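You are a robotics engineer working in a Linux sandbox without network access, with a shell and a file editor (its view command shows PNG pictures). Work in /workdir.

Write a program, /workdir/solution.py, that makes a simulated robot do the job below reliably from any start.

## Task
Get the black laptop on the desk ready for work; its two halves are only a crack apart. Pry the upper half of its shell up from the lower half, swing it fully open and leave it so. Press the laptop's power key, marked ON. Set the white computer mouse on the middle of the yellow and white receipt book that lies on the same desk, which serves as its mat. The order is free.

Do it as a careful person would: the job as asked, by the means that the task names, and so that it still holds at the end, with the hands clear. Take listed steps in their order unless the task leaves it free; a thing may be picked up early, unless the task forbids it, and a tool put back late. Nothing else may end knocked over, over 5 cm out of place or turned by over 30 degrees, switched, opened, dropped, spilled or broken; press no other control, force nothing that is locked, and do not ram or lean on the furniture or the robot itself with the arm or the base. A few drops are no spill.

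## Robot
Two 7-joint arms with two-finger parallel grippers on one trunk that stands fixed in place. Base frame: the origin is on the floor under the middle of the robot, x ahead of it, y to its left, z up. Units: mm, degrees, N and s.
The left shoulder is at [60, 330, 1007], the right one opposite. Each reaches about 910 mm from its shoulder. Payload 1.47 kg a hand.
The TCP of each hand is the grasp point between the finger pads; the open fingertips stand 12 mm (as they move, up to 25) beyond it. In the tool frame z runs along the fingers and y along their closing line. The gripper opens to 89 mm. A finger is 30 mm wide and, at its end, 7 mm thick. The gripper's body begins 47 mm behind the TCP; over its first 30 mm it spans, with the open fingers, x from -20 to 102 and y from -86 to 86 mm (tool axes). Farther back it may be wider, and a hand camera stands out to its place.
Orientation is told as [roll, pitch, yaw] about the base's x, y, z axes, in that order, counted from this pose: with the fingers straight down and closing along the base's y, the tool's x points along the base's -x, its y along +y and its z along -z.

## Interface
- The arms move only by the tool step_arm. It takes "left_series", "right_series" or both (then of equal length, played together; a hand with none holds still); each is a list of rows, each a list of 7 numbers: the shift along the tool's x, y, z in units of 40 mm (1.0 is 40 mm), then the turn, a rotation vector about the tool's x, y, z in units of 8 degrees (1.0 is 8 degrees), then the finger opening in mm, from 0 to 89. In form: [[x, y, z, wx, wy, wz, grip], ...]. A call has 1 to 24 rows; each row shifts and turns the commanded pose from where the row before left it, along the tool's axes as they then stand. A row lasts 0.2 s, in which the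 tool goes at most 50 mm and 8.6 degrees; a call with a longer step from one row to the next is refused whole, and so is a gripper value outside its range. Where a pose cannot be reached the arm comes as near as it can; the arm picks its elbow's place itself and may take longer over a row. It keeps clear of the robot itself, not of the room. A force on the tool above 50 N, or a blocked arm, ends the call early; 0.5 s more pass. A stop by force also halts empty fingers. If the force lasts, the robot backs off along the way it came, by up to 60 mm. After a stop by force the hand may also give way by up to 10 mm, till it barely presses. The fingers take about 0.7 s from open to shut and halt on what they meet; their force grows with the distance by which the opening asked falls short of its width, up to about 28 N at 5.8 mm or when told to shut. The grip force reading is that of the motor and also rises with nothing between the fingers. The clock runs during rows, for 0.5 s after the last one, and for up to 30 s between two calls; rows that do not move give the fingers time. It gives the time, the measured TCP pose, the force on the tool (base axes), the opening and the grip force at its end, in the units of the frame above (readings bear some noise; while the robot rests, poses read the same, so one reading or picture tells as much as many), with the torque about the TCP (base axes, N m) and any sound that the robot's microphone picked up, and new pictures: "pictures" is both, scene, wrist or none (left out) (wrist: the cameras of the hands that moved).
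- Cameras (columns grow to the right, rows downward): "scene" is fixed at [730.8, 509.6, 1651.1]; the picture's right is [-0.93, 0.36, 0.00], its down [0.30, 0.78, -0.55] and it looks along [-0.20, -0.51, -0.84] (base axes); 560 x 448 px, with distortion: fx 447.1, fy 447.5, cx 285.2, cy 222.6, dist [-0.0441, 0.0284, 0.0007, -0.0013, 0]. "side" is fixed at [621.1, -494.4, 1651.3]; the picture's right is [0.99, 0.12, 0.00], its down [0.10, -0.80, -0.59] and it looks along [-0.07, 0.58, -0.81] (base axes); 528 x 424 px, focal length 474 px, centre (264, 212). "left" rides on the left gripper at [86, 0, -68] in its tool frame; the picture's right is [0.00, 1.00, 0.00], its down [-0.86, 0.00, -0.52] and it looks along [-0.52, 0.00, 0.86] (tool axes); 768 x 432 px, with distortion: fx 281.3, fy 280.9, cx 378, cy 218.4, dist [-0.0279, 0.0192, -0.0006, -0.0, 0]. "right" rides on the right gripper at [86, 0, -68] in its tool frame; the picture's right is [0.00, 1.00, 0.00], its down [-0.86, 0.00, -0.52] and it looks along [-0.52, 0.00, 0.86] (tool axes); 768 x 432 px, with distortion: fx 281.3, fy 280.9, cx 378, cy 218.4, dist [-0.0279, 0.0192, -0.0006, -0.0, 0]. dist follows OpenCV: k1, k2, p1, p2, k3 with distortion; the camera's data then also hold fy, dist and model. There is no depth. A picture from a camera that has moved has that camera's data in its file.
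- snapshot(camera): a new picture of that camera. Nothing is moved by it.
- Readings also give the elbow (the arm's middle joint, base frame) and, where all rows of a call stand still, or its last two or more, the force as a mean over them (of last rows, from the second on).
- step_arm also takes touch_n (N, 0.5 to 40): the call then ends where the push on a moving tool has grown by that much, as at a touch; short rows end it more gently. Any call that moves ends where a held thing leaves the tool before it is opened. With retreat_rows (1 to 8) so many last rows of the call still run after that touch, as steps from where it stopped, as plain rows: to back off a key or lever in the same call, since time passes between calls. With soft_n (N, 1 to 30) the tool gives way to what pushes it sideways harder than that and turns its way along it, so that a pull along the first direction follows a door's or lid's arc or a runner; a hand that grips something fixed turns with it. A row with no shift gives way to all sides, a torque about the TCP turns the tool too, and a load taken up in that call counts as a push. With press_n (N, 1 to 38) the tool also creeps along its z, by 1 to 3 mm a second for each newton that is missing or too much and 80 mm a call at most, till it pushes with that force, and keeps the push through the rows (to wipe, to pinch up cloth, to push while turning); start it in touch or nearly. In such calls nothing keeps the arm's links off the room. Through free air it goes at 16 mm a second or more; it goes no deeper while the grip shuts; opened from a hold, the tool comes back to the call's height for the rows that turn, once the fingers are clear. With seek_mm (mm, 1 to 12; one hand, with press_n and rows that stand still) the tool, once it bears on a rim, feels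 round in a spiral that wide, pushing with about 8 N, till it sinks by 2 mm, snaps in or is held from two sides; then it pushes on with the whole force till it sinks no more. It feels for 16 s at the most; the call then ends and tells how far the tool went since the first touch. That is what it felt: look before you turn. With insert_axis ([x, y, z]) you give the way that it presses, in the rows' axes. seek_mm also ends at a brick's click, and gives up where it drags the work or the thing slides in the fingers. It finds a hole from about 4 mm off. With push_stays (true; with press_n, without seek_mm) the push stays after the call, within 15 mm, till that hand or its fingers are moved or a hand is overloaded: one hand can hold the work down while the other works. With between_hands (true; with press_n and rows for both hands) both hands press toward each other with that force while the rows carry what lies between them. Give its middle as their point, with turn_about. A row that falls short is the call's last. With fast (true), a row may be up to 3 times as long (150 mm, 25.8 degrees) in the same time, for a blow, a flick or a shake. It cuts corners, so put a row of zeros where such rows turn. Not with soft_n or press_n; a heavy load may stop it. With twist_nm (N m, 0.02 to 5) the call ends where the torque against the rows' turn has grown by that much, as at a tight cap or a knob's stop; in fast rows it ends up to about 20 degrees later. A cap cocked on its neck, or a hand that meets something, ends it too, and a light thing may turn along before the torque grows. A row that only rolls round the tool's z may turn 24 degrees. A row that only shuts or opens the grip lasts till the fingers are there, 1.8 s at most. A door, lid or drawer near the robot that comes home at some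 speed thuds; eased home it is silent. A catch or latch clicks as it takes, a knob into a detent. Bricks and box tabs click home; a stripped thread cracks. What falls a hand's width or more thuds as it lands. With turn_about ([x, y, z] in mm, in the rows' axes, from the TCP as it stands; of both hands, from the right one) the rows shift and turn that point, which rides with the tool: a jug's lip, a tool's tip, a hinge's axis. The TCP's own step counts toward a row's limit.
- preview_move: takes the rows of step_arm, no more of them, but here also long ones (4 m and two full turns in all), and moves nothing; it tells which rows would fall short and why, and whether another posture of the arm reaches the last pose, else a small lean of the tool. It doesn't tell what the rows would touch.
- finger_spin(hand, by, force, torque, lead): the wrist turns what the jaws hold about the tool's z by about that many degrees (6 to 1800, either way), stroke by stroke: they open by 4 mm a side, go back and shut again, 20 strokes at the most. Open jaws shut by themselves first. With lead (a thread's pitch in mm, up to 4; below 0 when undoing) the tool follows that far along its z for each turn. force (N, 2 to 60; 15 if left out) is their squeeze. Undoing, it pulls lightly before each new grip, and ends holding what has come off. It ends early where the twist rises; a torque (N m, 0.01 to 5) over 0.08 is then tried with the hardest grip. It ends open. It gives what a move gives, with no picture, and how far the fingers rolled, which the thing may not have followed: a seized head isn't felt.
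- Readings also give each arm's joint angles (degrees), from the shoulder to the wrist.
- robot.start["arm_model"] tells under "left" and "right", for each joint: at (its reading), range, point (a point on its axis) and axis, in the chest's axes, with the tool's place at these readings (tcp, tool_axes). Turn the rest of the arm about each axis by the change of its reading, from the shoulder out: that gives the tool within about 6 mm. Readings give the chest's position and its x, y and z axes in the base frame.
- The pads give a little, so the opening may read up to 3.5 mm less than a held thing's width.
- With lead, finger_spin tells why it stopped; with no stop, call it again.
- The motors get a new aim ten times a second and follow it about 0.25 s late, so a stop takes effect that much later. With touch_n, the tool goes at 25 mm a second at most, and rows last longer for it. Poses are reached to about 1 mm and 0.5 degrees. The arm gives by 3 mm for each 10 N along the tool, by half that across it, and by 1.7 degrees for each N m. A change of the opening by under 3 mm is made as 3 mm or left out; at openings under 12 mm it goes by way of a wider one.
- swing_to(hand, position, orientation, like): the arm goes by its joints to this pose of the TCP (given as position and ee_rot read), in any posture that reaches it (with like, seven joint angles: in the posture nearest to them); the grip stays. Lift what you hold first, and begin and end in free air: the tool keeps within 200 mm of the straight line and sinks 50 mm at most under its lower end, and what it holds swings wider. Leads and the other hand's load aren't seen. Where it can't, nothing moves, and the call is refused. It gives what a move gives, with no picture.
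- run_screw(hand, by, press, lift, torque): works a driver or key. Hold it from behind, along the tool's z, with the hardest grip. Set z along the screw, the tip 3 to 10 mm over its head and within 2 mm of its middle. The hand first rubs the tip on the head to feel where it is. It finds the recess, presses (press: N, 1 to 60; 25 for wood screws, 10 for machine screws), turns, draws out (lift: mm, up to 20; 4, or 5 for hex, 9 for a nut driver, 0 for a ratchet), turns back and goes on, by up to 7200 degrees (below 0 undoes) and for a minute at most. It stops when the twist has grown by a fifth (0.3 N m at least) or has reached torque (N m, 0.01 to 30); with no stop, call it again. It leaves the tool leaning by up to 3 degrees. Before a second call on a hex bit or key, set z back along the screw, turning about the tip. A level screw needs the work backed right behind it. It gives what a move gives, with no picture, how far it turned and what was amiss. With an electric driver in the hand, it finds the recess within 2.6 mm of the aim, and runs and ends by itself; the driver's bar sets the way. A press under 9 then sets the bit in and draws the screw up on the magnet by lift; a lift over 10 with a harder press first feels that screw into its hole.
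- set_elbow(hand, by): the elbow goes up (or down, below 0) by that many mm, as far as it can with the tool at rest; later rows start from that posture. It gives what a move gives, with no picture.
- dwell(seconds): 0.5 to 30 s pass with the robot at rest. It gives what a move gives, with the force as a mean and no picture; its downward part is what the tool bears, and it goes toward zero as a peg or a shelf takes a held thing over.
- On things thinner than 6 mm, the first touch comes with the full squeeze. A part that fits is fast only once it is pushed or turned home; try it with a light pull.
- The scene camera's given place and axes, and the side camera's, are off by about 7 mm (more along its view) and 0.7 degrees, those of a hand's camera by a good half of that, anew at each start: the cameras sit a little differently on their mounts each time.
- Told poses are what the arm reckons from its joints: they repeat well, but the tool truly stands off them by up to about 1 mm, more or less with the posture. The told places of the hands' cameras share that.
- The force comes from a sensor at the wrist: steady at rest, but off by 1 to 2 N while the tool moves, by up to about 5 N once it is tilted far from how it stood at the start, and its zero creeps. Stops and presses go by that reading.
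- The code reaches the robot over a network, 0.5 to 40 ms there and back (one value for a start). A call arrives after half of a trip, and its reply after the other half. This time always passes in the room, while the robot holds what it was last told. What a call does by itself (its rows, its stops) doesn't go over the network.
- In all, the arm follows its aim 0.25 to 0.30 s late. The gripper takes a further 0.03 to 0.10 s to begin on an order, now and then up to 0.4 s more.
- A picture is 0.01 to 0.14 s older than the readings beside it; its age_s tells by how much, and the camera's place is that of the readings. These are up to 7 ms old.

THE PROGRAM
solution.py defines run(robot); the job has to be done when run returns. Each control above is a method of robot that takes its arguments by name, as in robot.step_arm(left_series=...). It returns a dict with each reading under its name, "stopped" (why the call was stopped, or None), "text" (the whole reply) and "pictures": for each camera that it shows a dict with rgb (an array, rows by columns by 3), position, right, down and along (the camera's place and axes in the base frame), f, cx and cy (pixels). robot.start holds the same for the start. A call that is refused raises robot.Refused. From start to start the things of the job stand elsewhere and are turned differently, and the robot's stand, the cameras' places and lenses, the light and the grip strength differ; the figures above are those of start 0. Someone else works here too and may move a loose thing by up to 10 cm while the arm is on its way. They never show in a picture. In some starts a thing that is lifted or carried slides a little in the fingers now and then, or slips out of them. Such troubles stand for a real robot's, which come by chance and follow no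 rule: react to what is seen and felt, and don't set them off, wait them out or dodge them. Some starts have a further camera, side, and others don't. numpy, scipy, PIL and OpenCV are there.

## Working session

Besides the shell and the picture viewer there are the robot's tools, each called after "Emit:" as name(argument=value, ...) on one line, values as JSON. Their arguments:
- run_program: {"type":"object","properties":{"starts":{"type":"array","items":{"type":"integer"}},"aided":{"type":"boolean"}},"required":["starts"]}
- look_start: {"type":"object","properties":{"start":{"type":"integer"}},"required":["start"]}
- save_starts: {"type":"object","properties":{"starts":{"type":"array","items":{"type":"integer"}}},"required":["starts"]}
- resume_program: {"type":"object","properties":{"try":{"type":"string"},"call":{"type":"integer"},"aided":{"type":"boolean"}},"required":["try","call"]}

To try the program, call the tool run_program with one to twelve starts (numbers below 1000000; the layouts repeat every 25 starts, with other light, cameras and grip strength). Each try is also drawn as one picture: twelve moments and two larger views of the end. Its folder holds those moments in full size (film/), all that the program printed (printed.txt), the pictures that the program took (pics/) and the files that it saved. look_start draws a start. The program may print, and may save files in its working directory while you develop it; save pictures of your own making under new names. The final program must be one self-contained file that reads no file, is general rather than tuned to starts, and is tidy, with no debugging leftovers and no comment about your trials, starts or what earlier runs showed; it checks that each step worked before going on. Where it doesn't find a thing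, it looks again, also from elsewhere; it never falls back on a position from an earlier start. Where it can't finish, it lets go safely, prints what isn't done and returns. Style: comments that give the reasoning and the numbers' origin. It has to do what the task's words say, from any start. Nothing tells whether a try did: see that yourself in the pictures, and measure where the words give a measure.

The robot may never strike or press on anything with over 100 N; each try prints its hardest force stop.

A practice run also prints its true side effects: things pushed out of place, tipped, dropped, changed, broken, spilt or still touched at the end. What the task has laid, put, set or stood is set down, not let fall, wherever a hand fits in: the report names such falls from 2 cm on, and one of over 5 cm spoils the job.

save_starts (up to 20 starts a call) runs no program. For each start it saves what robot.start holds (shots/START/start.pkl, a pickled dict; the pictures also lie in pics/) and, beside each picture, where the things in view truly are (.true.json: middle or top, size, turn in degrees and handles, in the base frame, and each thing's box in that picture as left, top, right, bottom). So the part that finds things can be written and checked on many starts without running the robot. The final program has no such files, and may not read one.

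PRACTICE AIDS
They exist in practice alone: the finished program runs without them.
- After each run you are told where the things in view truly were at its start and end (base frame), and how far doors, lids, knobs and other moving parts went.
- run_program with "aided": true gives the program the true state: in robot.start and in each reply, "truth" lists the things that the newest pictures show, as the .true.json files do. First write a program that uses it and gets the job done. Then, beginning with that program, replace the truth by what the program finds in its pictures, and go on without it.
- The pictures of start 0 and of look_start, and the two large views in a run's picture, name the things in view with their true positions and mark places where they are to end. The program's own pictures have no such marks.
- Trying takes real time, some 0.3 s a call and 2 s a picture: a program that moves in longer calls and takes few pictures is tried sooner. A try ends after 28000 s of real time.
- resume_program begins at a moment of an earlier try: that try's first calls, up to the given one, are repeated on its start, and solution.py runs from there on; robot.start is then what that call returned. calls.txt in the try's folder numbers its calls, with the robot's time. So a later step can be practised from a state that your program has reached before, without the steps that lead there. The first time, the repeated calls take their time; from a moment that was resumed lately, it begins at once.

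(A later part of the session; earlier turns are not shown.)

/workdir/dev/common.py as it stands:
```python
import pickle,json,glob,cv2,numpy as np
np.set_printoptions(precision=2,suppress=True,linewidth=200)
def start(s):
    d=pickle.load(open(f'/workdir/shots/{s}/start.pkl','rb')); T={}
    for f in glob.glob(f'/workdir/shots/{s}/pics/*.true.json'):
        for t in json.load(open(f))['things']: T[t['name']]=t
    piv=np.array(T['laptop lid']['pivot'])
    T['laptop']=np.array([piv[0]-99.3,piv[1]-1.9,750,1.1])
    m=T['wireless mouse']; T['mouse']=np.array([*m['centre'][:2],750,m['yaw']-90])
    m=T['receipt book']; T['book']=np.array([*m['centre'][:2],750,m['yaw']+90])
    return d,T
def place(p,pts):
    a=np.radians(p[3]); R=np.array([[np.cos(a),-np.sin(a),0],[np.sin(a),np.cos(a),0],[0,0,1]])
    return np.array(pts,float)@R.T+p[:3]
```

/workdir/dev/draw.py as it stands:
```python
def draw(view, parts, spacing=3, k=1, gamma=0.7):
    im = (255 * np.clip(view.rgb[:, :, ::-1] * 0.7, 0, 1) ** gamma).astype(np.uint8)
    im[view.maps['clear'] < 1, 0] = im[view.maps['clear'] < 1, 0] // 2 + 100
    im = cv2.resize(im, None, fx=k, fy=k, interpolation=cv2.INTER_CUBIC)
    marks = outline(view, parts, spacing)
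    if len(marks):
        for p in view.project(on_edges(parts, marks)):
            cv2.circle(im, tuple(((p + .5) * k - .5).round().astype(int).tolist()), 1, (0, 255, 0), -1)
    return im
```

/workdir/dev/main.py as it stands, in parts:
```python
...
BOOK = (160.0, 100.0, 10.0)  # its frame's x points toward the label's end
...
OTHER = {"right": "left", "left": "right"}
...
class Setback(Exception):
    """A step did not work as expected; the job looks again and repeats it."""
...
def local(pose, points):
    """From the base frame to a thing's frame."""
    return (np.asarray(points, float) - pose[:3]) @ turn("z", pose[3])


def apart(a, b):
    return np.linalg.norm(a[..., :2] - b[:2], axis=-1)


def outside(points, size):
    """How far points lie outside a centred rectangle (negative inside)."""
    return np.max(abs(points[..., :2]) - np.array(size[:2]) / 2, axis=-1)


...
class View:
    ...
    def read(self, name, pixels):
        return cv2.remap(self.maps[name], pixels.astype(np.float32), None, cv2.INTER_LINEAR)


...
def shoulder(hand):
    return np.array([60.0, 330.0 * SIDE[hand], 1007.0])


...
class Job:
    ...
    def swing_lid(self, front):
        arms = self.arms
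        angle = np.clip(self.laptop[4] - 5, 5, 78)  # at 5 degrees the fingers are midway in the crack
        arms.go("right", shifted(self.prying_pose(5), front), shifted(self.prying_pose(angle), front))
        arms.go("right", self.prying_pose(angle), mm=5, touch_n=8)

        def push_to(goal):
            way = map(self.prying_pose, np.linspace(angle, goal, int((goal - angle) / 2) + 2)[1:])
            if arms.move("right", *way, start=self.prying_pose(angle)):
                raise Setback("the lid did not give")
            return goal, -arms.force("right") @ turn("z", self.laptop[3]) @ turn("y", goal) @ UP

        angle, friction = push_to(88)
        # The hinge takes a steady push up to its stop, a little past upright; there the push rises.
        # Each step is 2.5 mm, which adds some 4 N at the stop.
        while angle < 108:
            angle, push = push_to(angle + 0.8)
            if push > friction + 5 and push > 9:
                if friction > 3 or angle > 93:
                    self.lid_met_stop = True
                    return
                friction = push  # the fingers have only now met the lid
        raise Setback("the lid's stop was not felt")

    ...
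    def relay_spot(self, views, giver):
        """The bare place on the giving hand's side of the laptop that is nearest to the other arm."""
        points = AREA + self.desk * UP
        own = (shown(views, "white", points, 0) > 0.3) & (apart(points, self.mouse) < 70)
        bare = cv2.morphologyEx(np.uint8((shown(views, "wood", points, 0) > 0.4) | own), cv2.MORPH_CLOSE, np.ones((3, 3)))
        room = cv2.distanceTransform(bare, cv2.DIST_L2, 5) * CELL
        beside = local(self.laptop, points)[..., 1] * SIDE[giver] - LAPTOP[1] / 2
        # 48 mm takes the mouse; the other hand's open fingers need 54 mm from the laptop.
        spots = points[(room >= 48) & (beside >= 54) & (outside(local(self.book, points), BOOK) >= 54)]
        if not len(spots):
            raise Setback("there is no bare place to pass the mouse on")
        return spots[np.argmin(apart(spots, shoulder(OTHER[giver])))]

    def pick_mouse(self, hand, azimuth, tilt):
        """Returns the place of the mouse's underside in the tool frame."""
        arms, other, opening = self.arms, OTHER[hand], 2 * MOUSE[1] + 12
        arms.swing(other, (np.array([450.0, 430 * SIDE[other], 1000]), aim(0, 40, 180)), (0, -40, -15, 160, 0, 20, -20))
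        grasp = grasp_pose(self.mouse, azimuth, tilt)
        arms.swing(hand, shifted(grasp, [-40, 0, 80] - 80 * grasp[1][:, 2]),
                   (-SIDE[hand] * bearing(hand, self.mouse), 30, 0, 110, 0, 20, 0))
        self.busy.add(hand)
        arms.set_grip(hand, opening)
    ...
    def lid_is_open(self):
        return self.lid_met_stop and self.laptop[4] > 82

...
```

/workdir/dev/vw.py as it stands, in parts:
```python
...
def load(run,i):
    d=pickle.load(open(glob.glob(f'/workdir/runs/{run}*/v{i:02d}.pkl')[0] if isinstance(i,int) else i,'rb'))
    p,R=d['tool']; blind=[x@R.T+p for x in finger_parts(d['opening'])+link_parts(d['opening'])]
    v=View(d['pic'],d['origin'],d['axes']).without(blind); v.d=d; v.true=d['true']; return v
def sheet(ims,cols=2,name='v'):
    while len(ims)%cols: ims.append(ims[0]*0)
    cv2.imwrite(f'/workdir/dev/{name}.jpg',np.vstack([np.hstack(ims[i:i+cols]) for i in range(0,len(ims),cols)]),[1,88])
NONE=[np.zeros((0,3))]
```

```bash
cd /workdir && cat dev/log.py; cat dev/vw.py; ls; ls runs; ls shots | head -50
```

```text
import pickle
np.set_printoptions(precision=1,suppress=True,linewidth=200)
TR={}; CNT=[0]; LOG=open('log.txt','w',buffering=1)
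def log(*a): print(*a,file=LOG)
def _note(r):
    for t in r.get('truth') or []: TR[t['name']]=t
def _true():
    o={}
    if 'laptop lid' in TR:
        t=TR['laptop lid']; ax=np.array(t['axis']); piv=np.array(t['pivot']); h=np.array(t['handles'][0])
        yaw=np.degrees(np.arctan2(-ax[0],ax[1]))
        if t['now']<60: yaw=np.degrees(np.arctan2(piv[1]-h[1],piv[0]-h[0]))
        c=piv-turn('z',yaw)@HINGE; o['laptop']=np.array([c[0],c[1],c[2],yaw,t['now']])
    if 'wireless mouse' in TR: m=TR['wireless mouse']; o['mouse']=np.array([*m['centre'][:2],m['centre'][2]-10,m['yaw']-90])
    if 'receipt book' in TR: m=TR['receipt book']; o['book']=np.array([*m['centre'][:2],m['centre'][2]-5,m['yaw']+90])
    if 'laptop power key' in TR: o['ON key']=np.array(TR['laptop power key']['centre'])
    return o
_call=Arms.call
def call(self,control,**a):
    if not TR: _note(self.robot.start)
    r=_call(self,control,**a); _note(r)
    h=a.get('hand') or ('left' if 'left_series' in a else 'right' if 'right_series' in a else None)
    if h: log('      ',r['clock'],control[:5],h[0],{k:v for k,v in a.items() if k in('touch_n','press_n')} or '',np.array(r[h+'_position']),'F',np.array(r[h+'_contact_force']),'op',r[h+'_opening'],'q',np.array(r[h+'_joint angles']).round().astype(int),(r['stopped'] or '')[:110].replace('the force on the tool changed by as much as was asked; the commanded pose','TOUCH'),r.get('heard') or '')
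    return r
Arms.call=call
_look=Arms.look
def look(self,hand):
    v=_look(self,hand); p,R=self.pose(hand)
    pickle.dump(dict(pic=self.readings['pictures'][hand],origin=v.origin,axes=v.axes,tool=(p,R),opening=self.opening(hand),hand=hand,true=_true(),mount=self.mount),open('v%02d.pkl'%CNT[0],'wb')); CNT[0]+=1
    return v
Arms.look=look
_best=best_of
def best_of(fits,least,name):
    fits=sorted(fits,key=lambda f:-f[1]); t=_true().get(name)
    log('v%02d'%(CNT[0]-1),name,fits[0][0] if fits else None,'err' if t is not None else '',fits[0][0]-t if t is not None and fits else '','q',[round(float(f[1]),2) for f in fits[:5]])
    return _best(fits,least,name)
_fit=fit
def fit(shape,guess,sigma,views,colour,spacing,radius):
    r=_fit(shape,guess,sigma,views,colour,spacing,radius)
    if spacing==3: t=_true().get('mouse'); log('v%02d'%(CNT[0]-1),'held',r[0]-guess,'err',r[0]-t if t is not None else '',round(r[1],2))
    if spacing==1: log('calib',r[0],round(r[1],2))
    return r
_init=Setback.__init__
Setback.__init__=lambda s,t:(log('SETBACK',t),_init(s,t))[1]
import sys; sys.path.insert(0,'/workdir/dev')
from common import *
exec(open('/workdir/dev/main.py').read()); exec(open('/workdir/dev/draw.py').read().replace('on_edges','marked').replace("view.rgb[:, :, ::-1] * 0.7","view.d['pic']['rgb'][:,:,::-1]/255."))
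def load(run,i):
    d=pickle.load(open(glob.glob(f'/workdir/runs/{run}*/v{i:02d}.pkl')[0] if isinstance(i,int) else i,'rb'))
    p,R=d['tool']; blind=[x@R.T+p for x in finger_parts(d['opening'])+link_parts(d['opening'])]
    v=View(d['pic'],d['origin'],d['axes']).without(blind); v.d=d; v.true=d['true']; return v
def sheet(ims,cols=2,name='v'):
    while len(ims)%cols: ims.append(ims[0]*0)
    cv2.imwrite(f'/workdir/dev/{name}.jpg',np.vstack([np.hstack(ims[i:i+cols]) for i in range(0,len(ims),cols)]),[1,88])
NONE=[np.zeros((0,3))]
dev
pics
runs
shots
solution.py
start0
003_start0
004_start0
005_start0
006_start1
006_start3
006_start8
007_start3
008_start3
009_start3
010_start15
011_start15
0
1
10
11
12
13
14
15
16
17
18
19
2
20
21
22
23
24
3
4
5
6
7
8
9
```

```bash
cd /workdir && python - <<'E'
s=open('dev/main.py').read()
old=s[s.index('        # 48 mm takes the mouse;'):s.index('    def pick_mouse')]
new='''        # 48 mm takes the mouse; the other hand's open fingers need 54 mm from the laptop.
        fits = (room >= 48) & (beside >= 54) & (outside(local(self.book, points), BOOK) >= 54)
        if not fits.any():
            raise Setback("there is no bare place to pass the mouse on")
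        # The desk's front face is of wood too and passes for 15 mm more of its top, so spare room counts.
        # At the greatest tilt an arm reaches about 850 mm from its shoulder.
        distance = apart(points, shoulder(OTHER[giver]))
        cost = distance - 3 * np.minimum(room, 64) + 10 * np.maximum(distance - 835, 0)
        return points[fits][np.argmin(cost[fits])]

'''
s=s.replace(old,new)
s=s.replace('if push > friction + 5 and push > 9:','if push > friction + 3 and push > 8:')
s=s.replace('self.laptop[4] > 82','self.laptop[4] > 88')
open('dev/main.py','w').write(s)
E
cat dev/main.py dev/log.py > solution.py; grep -E "^v|SETBACK|calib" runs/011_start15/log.txt; cat dev/draw.py
```

```text
calib [ 3.5  2.4 -0.8 -0.1  0.3 -0.1] 0.97
calib [-2.5 -1.1 -1.5  0.2  0.  -0.1] 0.96
v01 laptop [721.  -63.6 746.9   0.9   9.8] err [ 1.5  0.3 -3.1 -0.2 -0.2] q [0.89, 0.53, 0.47, 0.41]
v03 laptop [721.  -66.8 748.7   1.1  10. ] err [ 1.5 -2.9 -1.3 -0.1  0. ] q [0.81, 0.8, 0.8, 0.77, 0.54]
v05 laptop [725.  -60.8 750.1   2.9  93.3] err [-0.6  0.1  0.1  0.1 -1.7] q [0.73, 0.73, 0.69, 0.43]
v05 ON key [ 810.  -176.7  762.1] err [-1.   0.3  2.1] q [0.94, 0.92]
v06 ON key [ 810.6 -177.6  762.1] err [-0.4 -0.6  2.1] q [0.93]
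v08 laptop [724.6 -61.  750.1   2.9  94.4] err [-1.  -0.   0.1 -0.  -0.6] q [0.7, 0.65, 0.59, 0.38]
v08 book [706.9 184.1 750.1  89.7] err [-3.1 -0.9  0.1 -0.3] q [0.85, 0.6]
v08 mouse [ 686.  -383.   750.1  -52.5] err [ -1.    1.    0.1 179.5] q [0.7, 0.28, 0.26, 0.21, 0.17]
v09 mouse [ 686.2 -383.4  750.1  -51.8] err [ -0.8   0.6   0.1 180.2] q [0.95]
v10 mouse None err  q []
SETBACK the mouse is not seen
v12 laptop [725.4 -61.9 750.1   2.9  94.9] err [-0.3 -0.9  0.1  0.  -0.1] q [0.72, 0.56, 0.55, 0.48]
v12 book [706.9 185.9 750.1  89.4] err [-3.1  0.9  0.1 -0.6] q [0.81, 0.62]
v12 mouse [ 676.6 -302.1  750.1  -47.5] err [ -2.4  -0.1   0.1 179.5] q [0.81, 0.41, 0.28, 0.26, 0.16]
v13 mouse [ 678.2 -301.   750.1  -46.8] err [ -0.8   1.    0.1 180.2] q [0.95]
v14 mouse [ 678.  -301.2  750.1  -46.7] err [ -1.    0.8   0.1 180.3] q [0.94]
v15 held [ 0.5 -0.3 -0.6 -1.2] err [ -0.7   0.4  -0.5 179.6] 0.56
v17 laptop [725.  -61.1 750.1   2.8  94.2] err [-0.6 -0.1  0.1 -0.  -0.8] q [0.72, 0.55, 0.46, 0.39]
v17 book [706.6 185.7 750.1  89.4] err [-3.4  0.7  0.1 -0.6] q [0.89, 0.58]
v17 mouse [ 619.6 -277.1  750.1  -51.2] err [ -2.4  -1.1   0.1 176.8] q [0.69, 0.67, 0.44, 0.31, 0.21]
v18 mouse [ 621.3 -276.1  750.1  -46.2] err [ -0.7  -0.1   0.1 181.8] q [0.79]
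v19 mouse [ 619.9 -275.4  750.1  -46.7] err [ -2.1   0.6   0.1 181.3] q [0.81]
v20 held [ 0.5 -0.7 -2.6 -1.5] err [ -0.7   1.   -3.  179.4] 0.82
v21 held [ 0.1 -0.2  0.6 -1.8] err [ -0.6   0.7  -1.3 179.5] 0.83
v22 held [-0.3 -0.1 -0.5 -1.7] err [ -0.4  -0.3  -1.8 179.7] 0.82
v23 held [ 0.1  0.3 -0.4 -1.5] err [ -0.4   0.4  -2.7 180. ] 0.71
v23 book [708.7 182.9 750.1  89.7] err [-1.3 -2.1  0.1 -0.3] q [0.86, 0.86, 0.26]
v24 held [ 0.   0.   0.2 -1.1] err [ -1.    0.4  -3.  180.1] 0.73
v24 book [709.1 183.  750.1  89.8] err [-0.9 -2.   0.1 -0.2] q [0.9, 0.9, 0.33]
v26 laptop [725.  -61.4 750.1   2.7  94.5] err [-0.6 -0.4  0.1 -0.2 -0.5] q [0.69, 0.5, 0.49, 0.39]
v26 book [706.6 185.7 750.1  89.5] err [-3.4  0.7  0.1 -0.5] q [0.65, 0.33]
v26 mouse [704.8 184.7 760.1 -15.5] err [ -5.2   1.7   0.1 178.5] q [0.79, 0.65, 0.44, 0.31, 0.2]
def draw(view, parts, spacing=3, k=1, gamma=0.7):
    im = (255 * np.clip(view.rgb[:, :, ::-1] * 0.7, 0, 1) ** gamma).astype(np.uint8)
    im[view.maps['clear'] < 1, 0] = im[view.maps['clear'] < 1, 0] // 2 + 100
    im = cv2.resize(im, None, fx=k, fy=k, interpolation=cv2.INTER_CUBIC)
    marks = outline(view, parts, spacing)
    if len(marks):
        for p in view.project(on_edges(parts, marks)):
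            cv2.circle(im, tuple(((p + .5) * k - .5).round().astype(int).tolist()), 1, (0, 255, 0), -1)
    return im
```

Emit:
run_program(starts=[0,11,14,21], aided=true)

```text
start 0: the program ran to its end; ended at 172 s after 110 calls; force stops 0; side effects: none; picture: runs/012_start0/film.png
truly, at the start (base frame, mm): laptop lid middle [718.0, -14.0, 784.0], turned to 10.0 degrees (shut 0.0, open 95.0); wireless mouse middle [690.0, -211.0, 760.0], turned 85.0 degrees; receipt book middle [716.0, 214.0, 755.0], turned -96.0 degrees
truly, at the end (base frame, mm): laptop lid middle [830.0, -11.0, 866.0], turned to 95.0 degrees (shut 0.0, open 95.0); laptop power key middle [802.0, -131.0, 760.0], slid to -0.0 (shut 0.0, open 2.0); wireless mouse middle [718.0, 217.0, 770.0], turned 128.0 degrees; receipt book middle [716.0, 214.0, 755.0], turned -96.0 degrees; left mouse button middle [731.0, 243.0, 784.0], slid to -0.0 (shut 0.0, open 2.0); laptop z key middle [725.0, 75.0, 760.0], slid to -0.0 (shut 0.0, open 2.0); laptop space key middle [688.0, -14.0, 760.0], slid to -0.0 (shut 0.0, open 2.0); laptop x key middle [725.0, 54.0, 760.0], slid to -0.0 (shut 0.0, open 2.0); laptop a key middle [745.0, 81.0, 760.0], slid to -0.0 (shut 0.0, open 2.0); laptop m key middle [727.0, -48.0, 760.0], slid to -0.0 (shut 0.0, open 2.0); laptop l key middle [749.0, -83.0, 760.0], slid to -0.0 (shut 0.0, open 2.0); laptop c key middle [726.0, 34.0, 760.0], slid to -0.0 (shut 0.0, open 2.0); laptop s key middle [745.0, 61.0, 760.0], slid to -0.0 (shut 0.0, open 2.0); laptop n key middle [727.0, -28.0, 760.0], slid to -0.0 (shut 0.0, open 2.0); laptop k key middle [748.0, -62.0, 760.0], slid to -0.0 (shut 0.0, open 2.0); laptop q key middle [765.0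, 88.0, 760.0], slid to -0.0 (shut 0.0, open 2.0)
truly, parts that move: laptop lid turns from 0 (shut) to 95 (open) degrees: 10 at the start, 9.8 to 95 on the way, 95 at the end; left mouse button slides from 0 (shut) to 2 (open) mm: -0 at the start, -0 to -0 on the way, -0 at the end; computer power key slides from 0 (shut) to 2 (open) mm: -0 at the start, -0 to -0 on the way, -0 at the end; computer screen turns from -6 (shut) to 8 (open) degrees: -0 at the start, -0 to -0 on the way, -0 at the end; printer power key slides from 0 (shut) to 2 (open) mm: -0 at the start, -0 to -0 on the way, -0 at the end; printer copy key slides from 0 (shut) to 2 (open) mm: -0 at the start, -0 to -0 on the way, -0 at the end; printer test page key slides from 0 (shut) to 2 (open) mm: -0 at the start, -0 to -0 on the way, -0 at the end; printer head cleaning key slides from 0 (shut) to 2 (open) mm: -0 at the start, -0 to -0 on the way, -0 at the end
The laptop is open and on, and the mouse is on the book.

start 11: the program ran to its end; ended at 198 s after 137 calls; force stops 0; side effects: none; picture: runs/012_start11/film.png
truly, at the start (base frame, mm): laptop lid middle [668.0, -14.0, 784.0], turned to 10.0 degrees (shut 0.0, open 95.0); wireless mouse middle [593.0, -238.0, 760.0], turned 89.0 degrees; receipt book middle [660.0, 235.0, 755.0], turned 0.0 degrees
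truly, at the end (base frame, mm): laptop lid middle [786.0, -6.0, 866.0], turned to 95.0 degrees (shut 0.0, open 95.0); laptop power key middle [762.0, -128.0, 760.0], slid to -0.0 (shut 0.0, open 2.0); wireless mouse middle [661.0, 235.0, 770.0], turned 132.0 degrees; receipt book middle [660.0, 235.0, 755.0], turned 0.0 degrees; printer power key middle [711.0, 396.0, 864.0], slid to -0.0 (shut 0.0, open 2.0); left mouse button middle [672.0, 262.0, 784.0], slid to -0.0 (shut 0.0, open 2.0); printer copy key middle [737.0, 396.0, 864.0], slid to -0.0 (shut 0.0, open 2.0); keyboard a key middle [534.0, -512.0, 764.0], slid to -0.0 (shut 0.0, open 2.0); keyboard q key middle [556.0, -507.0, 764.0], slid to -0.0 (shut 0.0, open 2.0); keyboard z key middle [513.0, -520.0, 764.0], slid to -0.0 (shut 0.0, open 2.0); keyboard one key middle [577.0, -500.0, 764.0], slid to -0.0 (shut 0.0, open 2.0); printer test page key middle [763.0, 396.0, 864.0], slid to -0.0 (shut 0.0, open 2.0); keyboard s key middle [534.0, -532.0, 764.0], slid to -0.0 (shut 0.0, open 2.0); keyboard w key middle [556.0, -527.0, 764.0], slid to -0.0 (shut 0.0, open 2.0); keyboard esc key middle [598.0, -508.0, 764.0], slid to -0.0 (shut 0.0, open 2.0); keyboard two key middle [577.0, -520.0, 764.0], slid to -0.0 (shut 0.0, open 2.0)
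truly, parts that move: laptop lid turns from 0 (shut) to 95 (open) degrees: 10 at the start, 9.8 to 95 on the way, 95 at the end; left mouse button slides from 0 (shut) to 2 (open) mm: -0 at the start, -0 to -0 on the way, -0 at the end; computer power key slides from 0 (shut) to 2 (open) mm: -0 at the start, -0 to -0 on the way, -0 at the end; computer screen turns from -6 (shut) to 8 (open) degrees: -0 at the start, -0 to -0 on the way, -0 at the end; speaker softer key slides from 0 (shut) to 2 (open) mm: -0 at the start, -0 to -0 on the way, -0 at the end; speaker louder key slides from 0 (shut) to 2 (open) mm: -0 at the start, -0 to -0 on the way, -0 at the end; power strip switch turns from -12 (shut) to 12 (open) degrees: 12 at the start, 12 to 12 on the way, 12 at the end; speaker power key slides from 0 (shut) to 2 (open) mm: -0 at the start, -0 to -0 on the way, -0 at the end
Looking again: the mouse is not seen.
The laptop is open and on, and the mouse is on the book.

start 14: the program ran to its end; ended at 168 s after 112 calls; force stops 0; side effects: none; picture: runs/012_start14/film.png
truly, at the start (base frame, mm): laptop lid middle [668.0, -14.0, 784.0], turned to 10.0 degrees (shut 0.0, open 95.0); wireless mouse middle [626.0, -218.0, 760.0], turned 110.0 degrees; receipt book middle [633.0, 243.0, 755.0], turned 78.0 degrees; left mouse button middle [647.0, -197.0, 774.0], slid to -0.0 (shut 0.0, open 2.0)
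truly, at the end (base frame, mm): laptop lid middle [784.0, -7.0, 866.0], turned to 95.0 degrees (shut 0.0, open 95.0); laptop power key middle [758.0, -128.0, 760.0], slid to -0.0 (shut 0.0, open 2.0); wireless mouse middle [636.0, 244.0, 770.0], turned 134.0 degrees; receipt book middle [633.0, 243.0, 755.0], turned 77.0 degrees; left mouse button middle [647.0, 271.0, 785.0], slid to -0.0 (shut 0.0, open 2.0); laptop z key middle [676.0, 76.0, 760.0], slid to -0.0 (shut 0.0, open 2.0); laptop x key middle [677.0, 56.0, 760.0], slid to -0.0 (shut 0.0, open 2.0); laptop a key middle [696.0, 83.0, 760.0], slid to -0.0 (shut 0.0, open 2.0); laptop space key middle [641.0, -13.0, 760.0], slid to -0.0 (shut 0.0, open 2.0); laptop l key middle [704.0, -81.0, 760.0], slid to -0.0 (shut 0.0, open 2.0); laptop m key middle [682.0, -47.0, 760.0], slid to -0.0 (shut 0.0, open 2.0); laptop s key middle [697.0, 63.0, 760.0], slid to -0.0 (shut 0.0, open 2.0); laptop c key middle [678.0, 35.0, 760.0], slid to -0.0 (shut 0.0, open 2.0); laptop q key middle [716.0, 90.0, 760.0], slid to -0.0 (shut 0.0, open 2.0); printer power key middle [711.0, 396.0, 864.0], slid to -0.0 (shut 0.0, open 2.0); laptop k key middle [703.0, -60.0, 760.0], slid to -0.0 (shut 0.0, open 2.0)
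truly, parts that move: laptop lid turns from 0 (shut) to 95 (open) degrees: 10 at the start, 9.8 to 95 on the way, 95 at the end; left mouse button slides from 0 (shut) to 2 (open) mm: -0 at the start, -0 to -0 on the way, -0 at the end; computer power key slides from 0 (shut) to 2 (open) mm: -0 at the start, -0 to -0 on the way, -0 at the end; computer screen turns from -6 (shut) to 8 (open) degrees: -0 at the start, -0 to -0 on the way, -0 at the end; printer power key slides from 0 (shut) to 2 (open) mm: -0 at the start, -0 to -0 on the way, -0 at the end; printer copy key slides from 0 (shut) to 2 (open) mm: -0 at the start, -0 to -0 on the way, -0 at the end; printer test page key slides from 0 (shut) to 2 (open) mm: -0 at the start, -0 to -0 on the way, -0 at the end; printer head cleaning key slides from 0 (shut) to 2 (open) mm: -0 at the start, -0 to -0 on the way, -0 at the end
The laptop is open and on, and the mouse is on the book.

start 21: the program ran to its end; ended at 186 s after 127 calls; force stops 0; side effects: none; picture: runs/012_start21/film.png
truly, at the start (base frame, mm): laptop lid middle [668.0, 36.0, 784.0], turned to 10.0 degrees (shut 0.0, open 95.0); wireless mouse middle [585.0, -159.0, 760.0], turned 89.0 degrees; receipt book middle [660.0, 285.0, 755.0], turned 0.0 degrees; left mouse button middle [612.0, -147.0, 774.0], slid to -0.0 (shut 0.0, open 2.0)
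truly, at the end (base frame, mm): laptop lid middle [780.0, 41.0, 866.0], turned to 95.0 degrees (shut 0.0, open 95.0); laptop power key middle [753.0, -80.0, 760.0], slid to -0.0 (shut 0.0, open 2.0); wireless mouse middle [659.0, 286.0, 770.0], turned 136.0 degrees; receipt book middle [660.0, 285.0, 755.0], turned 0.0 degrees; left mouse button middle [669.0, 313.0, 784.0], slid to -0.0 (shut 0.0, open 2.0); keyboard q key middle [556.0, -457.0, 764.0], slid to -0.0 (shut 0.0, open 2.0); keyboard one key middle [577.0, -450.0, 764.0], slid to -0.0 (shut 0.0, open 2.0); keyboard s key middle [534.0, -482.0, 764.0], slid to -0.0 (shut 0.0, open 2.0); printer power key middle [711.0, 446.0, 864.0], slid to -0.0 (shut 0.0, open 2.0); keyboard x key middle [513.0, -490.0, 764.0], slid to -0.0 (shut 0.0, open 2.0); keyboard w key middle [556.0, -477.0, 764.0], slid to -0.0 (shut 0.0, open 2.0); keyboard two key middle [577.0, -470.0, 764.0], slid to -0.0 (shut 0.0, open 2.0); keyboard esc key middle [598.0, -458.0, 764.0], slid to -0.0 (shut 0.0, open 2.0); keyboard d key middle [534.0, -502.0, 764.0], slid to -0.0 (shut 0.0, open 2.0); keyboard e key middle [556.0, -497.0, 764.0], slid to -0.0 (shut 0.0, open 2.0); keyboard c key middle [513.0, -510.0, 764.0], slid to -0.0 (shut 0.0, open 2.0)
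truly, parts that move: laptop lid turns from 0 (shut) to 95 (open) degrees: 10 at the start, 9.8 to 95 on the way, 95 at the end; left mouse button slides from 0 (shut) to 2 (open) mm: -0 at the start, -0 to -0 on the way, -0 at the end; computer power key slides from 0 (shut) to 2 (open) mm: -0 at the start, -0 to -0 on the way, -0 at the end; keyboard one key slides from 0 (shut) to 2 (open) mm: -0 at the start, -0 to -0 on the way, -0 at the end; computer screen turns from -6 (shut) to 8 (open) degrees: -0 at the start, -0 to -0 on the way, -0 at the end; keyboard q key slides from 0 (shut) to 2 (open) mm: -0 at the start, -0 to -0 on the way, -0 at the end; keyboard esc key slides from 0 (shut) to 2 (open) mm: -0 at the start, -0 to -0 on the way, -0 at the end; keyboard a key slides from 0 (shut) to 2 (open) mm: -0 at the start, -0 to -0 on the way, -0 at the end
Looking again: the mouse is not seen.
The laptop is open and on, and the mouse is on the book.
```

View /workdir/runs/012_start11/film.png

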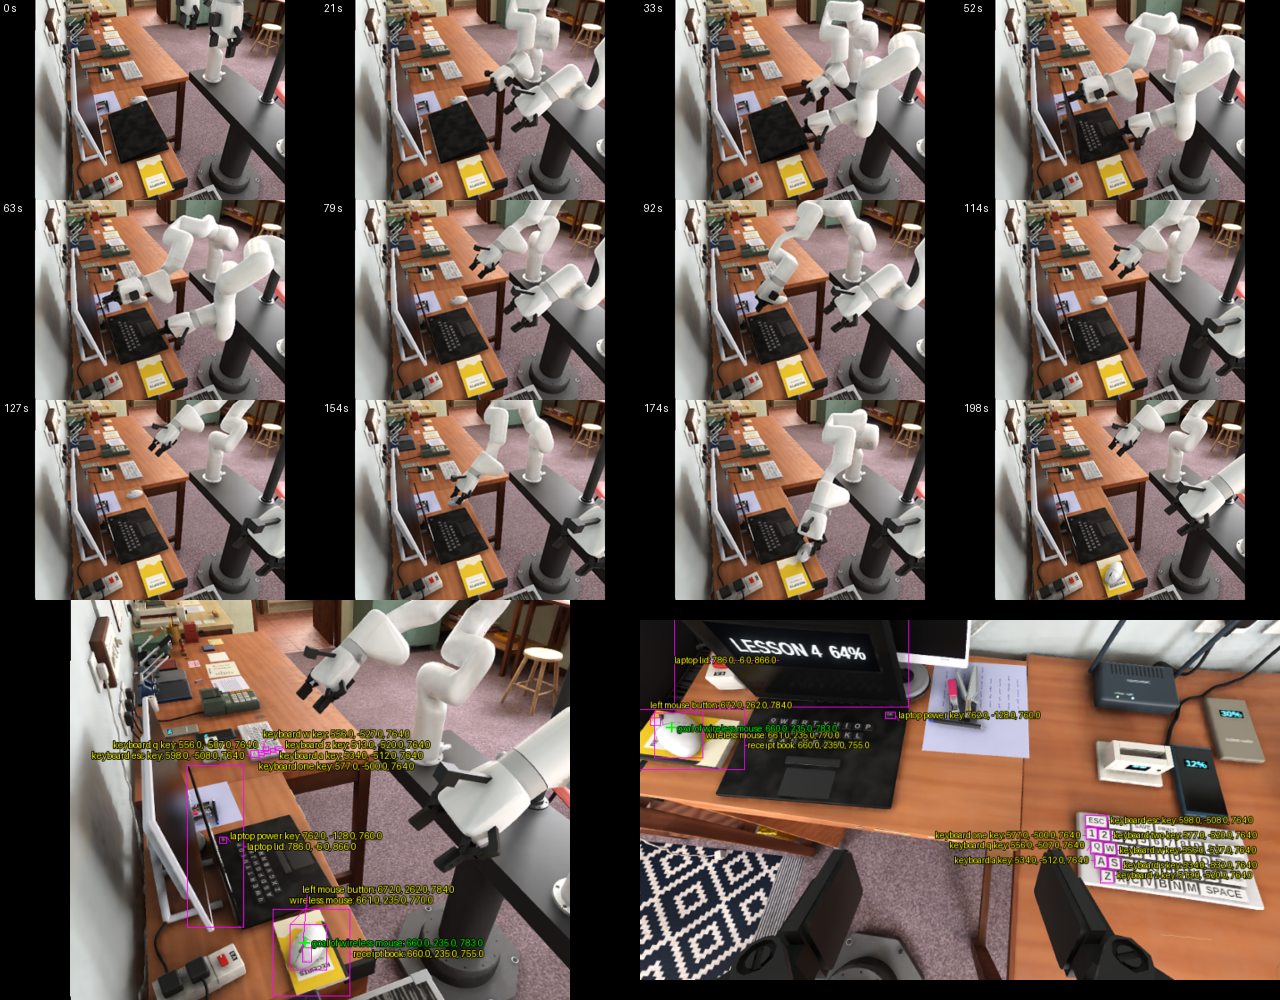

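```bash
cd /workdir && for s in 0 11 14 21; do echo == $s; grep -E "^v|SETBACK|calib|click|thud" runs/012_start$s/log.txt | cut -c1-200; done
```

```text
== 0
calib [-2.2  1.9  3.1 -0.4  0.2  0.4] 0.95
calib [ 0.5  4.3  3.7  0.1  0.2 -0. ] 0.91
v01 laptop [722.1 -12.9 747.6   1.    9.9] err [ 2.6  1.  -2.4 -0.2 -0.1] q [0.96, 0.65, 0.6, 0.54]
v03 laptop [721.6 -16.4 749.3   0.5   9.6] err [ 2.1 -2.4 -0.7 -0.6 -0.4] q [0.87, 0.8, 0.8, 0.59, 0.59]
v05 laptop [721.4 -12.5 751.    1.3  94.9] err [ 0.8  0.4  1.   0.2 -0.1] q [0.72, 0.72, 0.71, 0.41]
v05 ON key [ 800.1 -132.3  763. ] err [-1.9 -1.3  3. ] q [0.94, 0.94]
v06 ON key [ 801.6 -132.2  763. ] err [-0.4 -1.2  3. ] q [0.94]
       95.0 step_ r {'touch_n': 8} [ 792.1 -132.2  781.6] F [-0.8 -0.7  3.8] op 0.0 q [ 28  55 -17  86 -13   2 125]  click
v08 laptop [721.1 -12.3 751.    1.3  94.6] err [ 0.5  0.7  1.   0.2 -0.4] q [0.74, 0.74, 0.73, 0.42]
v08 book [716.5 214.7 751.  353.7] err [  0.5   0.7   1.  359.7] q [0.94, 0.27]
v08 mouse [ 688.4 -210.   751.    -4.9] err [-1.6  1.   1.   0.1] q [0.75, 0.36, 0.2, 0.18, 0.12]
v09 mouse [ 690.7 -210.6  751.    -3.5] err [0.7 0.4 1.  1.5] q [0.86]
v10 mouse [ 691.  -210.5  751.    -3. ] err [1.  0.5 1.  2. ] q [0.75]
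v11 held [ 0.1  0.1 -3.  -1.6] err [-0.7 -0.3 -1.8 -0.4] 0.89
v12 held [ 0.1  0.1  0.9 -1.2] err [-0.6  0.  -1.5  0.1] 0.9
v13 held [-0.4 -0.3 -0.7 -1.3] err [-0.1 -0.4 -1.9  0.6] 0.91
v14 held [ 0.2  0.7 -0.7 -0.6] err [ 0.1  0.3 -2.8  1.1] 0.84
v14 book [714.5 214.1 751.  354.2] err [ -1.5   0.1   1.  360.2] q [0.9, 0.9, 0.6]
v16 laptop [721.3 -12.  751.    1.4  94.7] err [ 0.7  1.   1.   0.3 -0.3] q [0.74, 0.72, 0.72, 0.42]
v16 book [716.2 214.6 751.  353.4] err [  0.2   0.6   1.  359.4] q [0.8]
v16 mouse [718.  217.3 761.   38.4] err [-0.   0.3  1.   0.4] q [1.05, 1.04, 0.25, 0.19, 0.18]
== 11
calib [-0.1 -2.6  0.7  0.2 -0.   0. ] 0.96
calib [ 1.7  2.9 -4.3  0.2  0.  -0.1] 0.97
v01 laptop [669.4 -13.1 745.6   0.9  10. ] err [-0.2  0.8 -4.4 -0.2  0. ] q [0.96, 0.6, 0.55, 0.51]
v03 laptop [669.7 -16.6 749.1   0.7   9.7] err [ 0.1 -2.6 -0.9 -0.4 -0.3] q [0.8, 0.76, 0.76, 0.56, 0.52]
v05 laptop [675.1 -11.5 750.1   3.2  95.8] err [-1.5  0.5  0.1  0.3  0.8] q [0.76, 0.75, 0.61, 0.49]
v05 ON key [ 758.2 -128.1  762.1] err [-3.8 -0.1  2.1] q [0.95, 0.92]
v06 ON key [ 763.1 -125.8  762.1] err [1.1 2.2 2.1] q [0.91]
       98.7 step_ r {'touch_n': 8} [ 753.2 -126.6  781.5] F [-1.4 -0.3  4.6] op 0.0 q [ 11  48   2  90 -74   8 170]  click
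v08 laptop [675.  -11.4 750.1   3.2  95.6] err [-1.6  0.6  0.1  0.3  0.6] q [0.76, 0.76, 0.61, 0.55]
v08 book [656.7 235.5 750.1  89.5] err [-3.3  0.5  0.1 -0.5] q [0.9, 0.35]
v08 mouse [ 591.6 -237.4  750.1   -1.5] err [-1.4  0.6  0.1 -0.5] q [0.71, 0.23, 0.18, 0.16, 0.06]
v09 mouse [ 592.8 -236.8  750.1    0.3] err [-0.2  1.2  0.1  1.3] q [0.87]
v10 mouse None err  q []
SETBACK the mouse is not seen
v12 laptop [674.6 -12.4 750.1   3.2  96.1] err [-2.  -0.4  0.1  0.3  1.1] q [0.68, 0.48, 0.4, 0.38]
v12 book [656.1 236.7 750.1  89.5] err [-3.9  1.7  0.1 -0.5] q [0.92, 0.7]
v12 mouse [ 597.3 -304.1  750.1    6.1] err [-1.7 -0.1  0.1  0.1] q [0.7, 0.36, 0.27, 0.23, 0.21]
v13 mouse [ 599.3 -303.1  750.1    7. ] err [0.3 0.9 0.1 1. ] q [0.89]
v14 mouse [ 600.1 -302.9  750.1    7.1] err [1.1 1.1 0.1 1.1] q [0.83]
v15 held [-1.1  0.1 -1.8 -1.3] err [-0.7  0.8 -1.5  0.6] 0.87
v16 held [ 0.2  0.2  0.6 -1.3] err [-0.9  1.3 -0.5 -0.2] 0.87
v17 held [-0.7 -0.5  0.2 -1.6] err [-1.1 -0.2 -0.9 -0.2] 0.88
v18 held [ 0.4  0.4 -1.2 -1.2] err [-1.4  0.6 -1.4  0.4] 0.77
v18 book [659.2 234.6 750.1  90. ] err [-0.8 -0.4  0.1 -0. ] q [0.96, 0.25]
v19 held [-0.  -0.1  0.1 -1.2] err [-1.4 -0.1 -1.5  0.1] 0.75
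v19 book [659.2 234.4 750.1  89.9] err [-0.8 -0.6  0.1 -0.1] q [0.94, 0.24, 0.18]
v21 laptop [674.7 -12.6 750.1   3.2  96.3] err [-2.  -0.6  0.1  0.4  1.3] q [0.64, 0.46, 0.39, 0.37]
v21 book [655.9 237.2 750.1  89.5] err [-4.1  2.2  0.1 -0.5] q [0.87, 0.64]
v21 mouse [656.3 236.6 760.1  41.7] err [-4.7  1.6  0.1 -0.3] q [0.97, 0.94, 0.32, 0.31, 0.23]
== 14
calib [ 4.9 -1.9 -2.   0.1  0.3  0. ] 0.98
calib [-0.5  0.3  4.8  0.2  0.2  0.1] 0.92
v01 laptop [670.  -14.1 745.3   1.1  10.1] err [ 0.5 -0.2 -4.7 -0.   0.1] q [0.86, 0.59, 0.56, 0.49]
v03 laptop [671.7 -16.6 748.4   1.3   9.6] err [ 2.1 -2.6 -1.6  0.2 -0.4] q [0.89, 0.89, 0.68, 0.67, 0.61]
v05 laptop [673.6 -11.2 751.1   2.6  94.7] err [ 0.  -0.2  1.1  0.3 -0.3] q [0.72, 0.71, 0.58, 0.57]
v05 ON key [ 754.  -129.2  763.1] err [-4.  -1.2  3.1] q [0.95, 0.93]
v06 ON key [ 757.4 -128.   763.1] err [-0.6 -0.   3.1] q [0.93]
       95.7 step_ r {'touch_n': 8} [ 747.8 -129.2  781.3] F [ 0.3 -0.6  3.3] op 0.0 q [-146  -49  160  100   -6   -5  119]  click
v08 laptop [673.7 -12.2 751.1   2.6  95.3] err [ 0.1 -0.2  1.1 -0.3  0.3] q [0.73, 0.72, 0.59, 0.56]
v08 book [635.  243.  751.1 167.4] err [ 2.   0.   1.1 -0.6] q [0.61, 0.14]
v08 mouse [ 624.2 -218.7  751.1   18.2] err [-1.8 -0.7  1.1 -1.8] q [0.66, 0.19, 0.19, 0.14, 0.1]
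v09 mouse [ 625.  -218.1  751.1   20.8] err [-1.  -0.1  1.1  0.8] q [0.94]
v10 mouse [ 625.7 -218.   751.1   20.8] err [-0.3  0.   1.1  0.8] q [0.92]
v11 held [ 0.2  0.1 -2.7 -0.2] err [-0.5 -0.5 -0.3 -0.1] 0.92
v12 held [-0.1  0.1  0.6  0.2] err [-0.3 -0.4  0.9  0.4] 0.89
v13 held [-0.3 -0.3 -0.4 -0.8] err [-0.7 -0.6  0.2 -0.4] 0.82
v14 held [ 0.4  0.4 -0.5  0.1] err [-0.8 -0.4 -0.6  1. ] 0.62
v14 book [634.8 242.4 751.1 168.1] err [ 1.8 -0.6  1.1  0.1] q [0.75, 0.69, 0.33]
v16 laptop [673.3 -11.6 751.1   2.5  95.1] err [-0.3  0.4  1.1 -0.3  0.1] q [0.73, 0.73, 0.58, 0.57]
v16 book [635.1 242.9 751.1 167.1] err [ 2.1 -0.1  1.1  0.1] q [0.57, 0.29]
v16 mouse [636.1 244.1 761.1  43.5] err [ 0.1  0.1  1.1 -0.5] q [0.8, 0.79, 0.39, 0.21, 0.19]
== 21
calib [ 5.  -0.9  0.7  0.   0.3  0.2] 0.97
calib [ 7.4  0.7 -2.3 -0.1 -0.   0. ] 0.99
v01 laptop [669.7  35.2 749.1   1.    9.8] err [ 0.1 -0.8 -0.9 -0.1 -0.2] q [0.87, 0.55, 0.54, 0.46]
v03 laptop [670.8  34.2 749.1   1.1  10. ] err [ 1.2 -1.9 -0.9 -0.   0. ] q [0.9, 0.89, 0.71, 0.71, 0.6]
v05 laptop [669.8  37.  750.4   1.6  95.4] err [-0.8 -0.   0.4 -0.2  0.4] q [0.72, 0.71, 0.65, 0.57]
v05 ON key [749.1 -81.9 762.4] err [-3.9 -1.9  2.4] q [0.96, 0.94]
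v06 ON key [752.5 -79.8 762.4] err [-0.5  0.2  2.4] q [0.92]
       94.3 step_ r {'touch_n': 8} [742.4 -80.8 781.4] F [-0.8 -0.2  3.1] op 0.0 q [-111  -75  119   87   89   24   66]  click
v08 laptop [669.8  37.3 750.4   1.6  95.1] err [-0.8  0.3  0.4 -0.1  0.1] q [0.73, 0.73, 0.64, 0.56]
v08 book [658.4 281.7 750.4  89.4] err [-1.6 -3.3  0.4 -0.6] q [0.93, 0.37]
v08 mouse [ 583.3 -158.6  750.4   -1.5] err [-1.7  0.4  0.4 -0.5] q [0.73, 0.42, 0.14, 0.14, 0.11]
v09 mouse None err  q []
SETBACK the mouse is not seen
v11 laptop [669.7  37.  750.4   1.5  95.5] err [-0.9  0.   0.4 -0.2  0.5] q [0.7, 0.56, 0.47, 0.46]
v11 book [658.4 284.4 750.4  89.5] err [-1.6 -0.6  0.4 -0.5] q [0.97, 0.7]
v11 mouse [ 595.6 -239.1  750.4    4.3] err [-2.4 -0.1  0.4 -0.7] q [0.75, 0.31, 0.29, 0.22, 0.19]
v12 mouse [ 597.1 -239.2  750.4    4.8] err [-0.9 -0.2  0.4 -0.2] q [0.94]
v13 mouse [ 597.9 -239.2  750.4    5.1] err [-0.1 -0.2  0.4  0.1] q [0.94]
v14 held [-0.6 -0.1 -1.9 -0.4] err [-0.6 -0.5 -0.2 -0.3] 0.84
v15 held [-0.1  0.   0.5 -0.4] err [-0.5 -0.4 -0.2 -0.1] 0.88
v16 held [-0.4 -0.3 -0.6 -0.3] err [-0.6 -0.5 -0.5 -0.1] 0.71
v17 held [ 0.2  0.3 -0.8 -0.7] err [-0.8 -0.5 -1.8 -0.9] 0.65
v17 book [659.4 282.5 750.4  89.8] err [-0.6 -2.5  0.4 -0.2] q [1.0, 0.29, 0.19]
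v19 laptop [670.   37.2 750.4   1.5  95.3] err [-0.5  0.2  0.4 -0.2  0.3] q [0.72, 0.56, 0.47, 0.47]
v19 book [658.8 284.3 750.4  89.1] err [-1.2 -0.7  0.4 -0.9] q [0.89]
v19 mouse [657.4 284.5 760.4  44.5] err [-1.6 -1.5  0.4 -1.5] q [1.23, 1.22, 0.33, 0.3, 0.28]
```

```bash
cd /workdir && python - <<'E'
exec(open('dev/vw.py').read())
ims=[]
for r,i in (('012_start0',6),('012_start21',6),('012_start0',8),('012_start21',11)):
    ims.append(draw(load(r,i),NONE))
sheet(ims)
E
```

```text
(no output)
```

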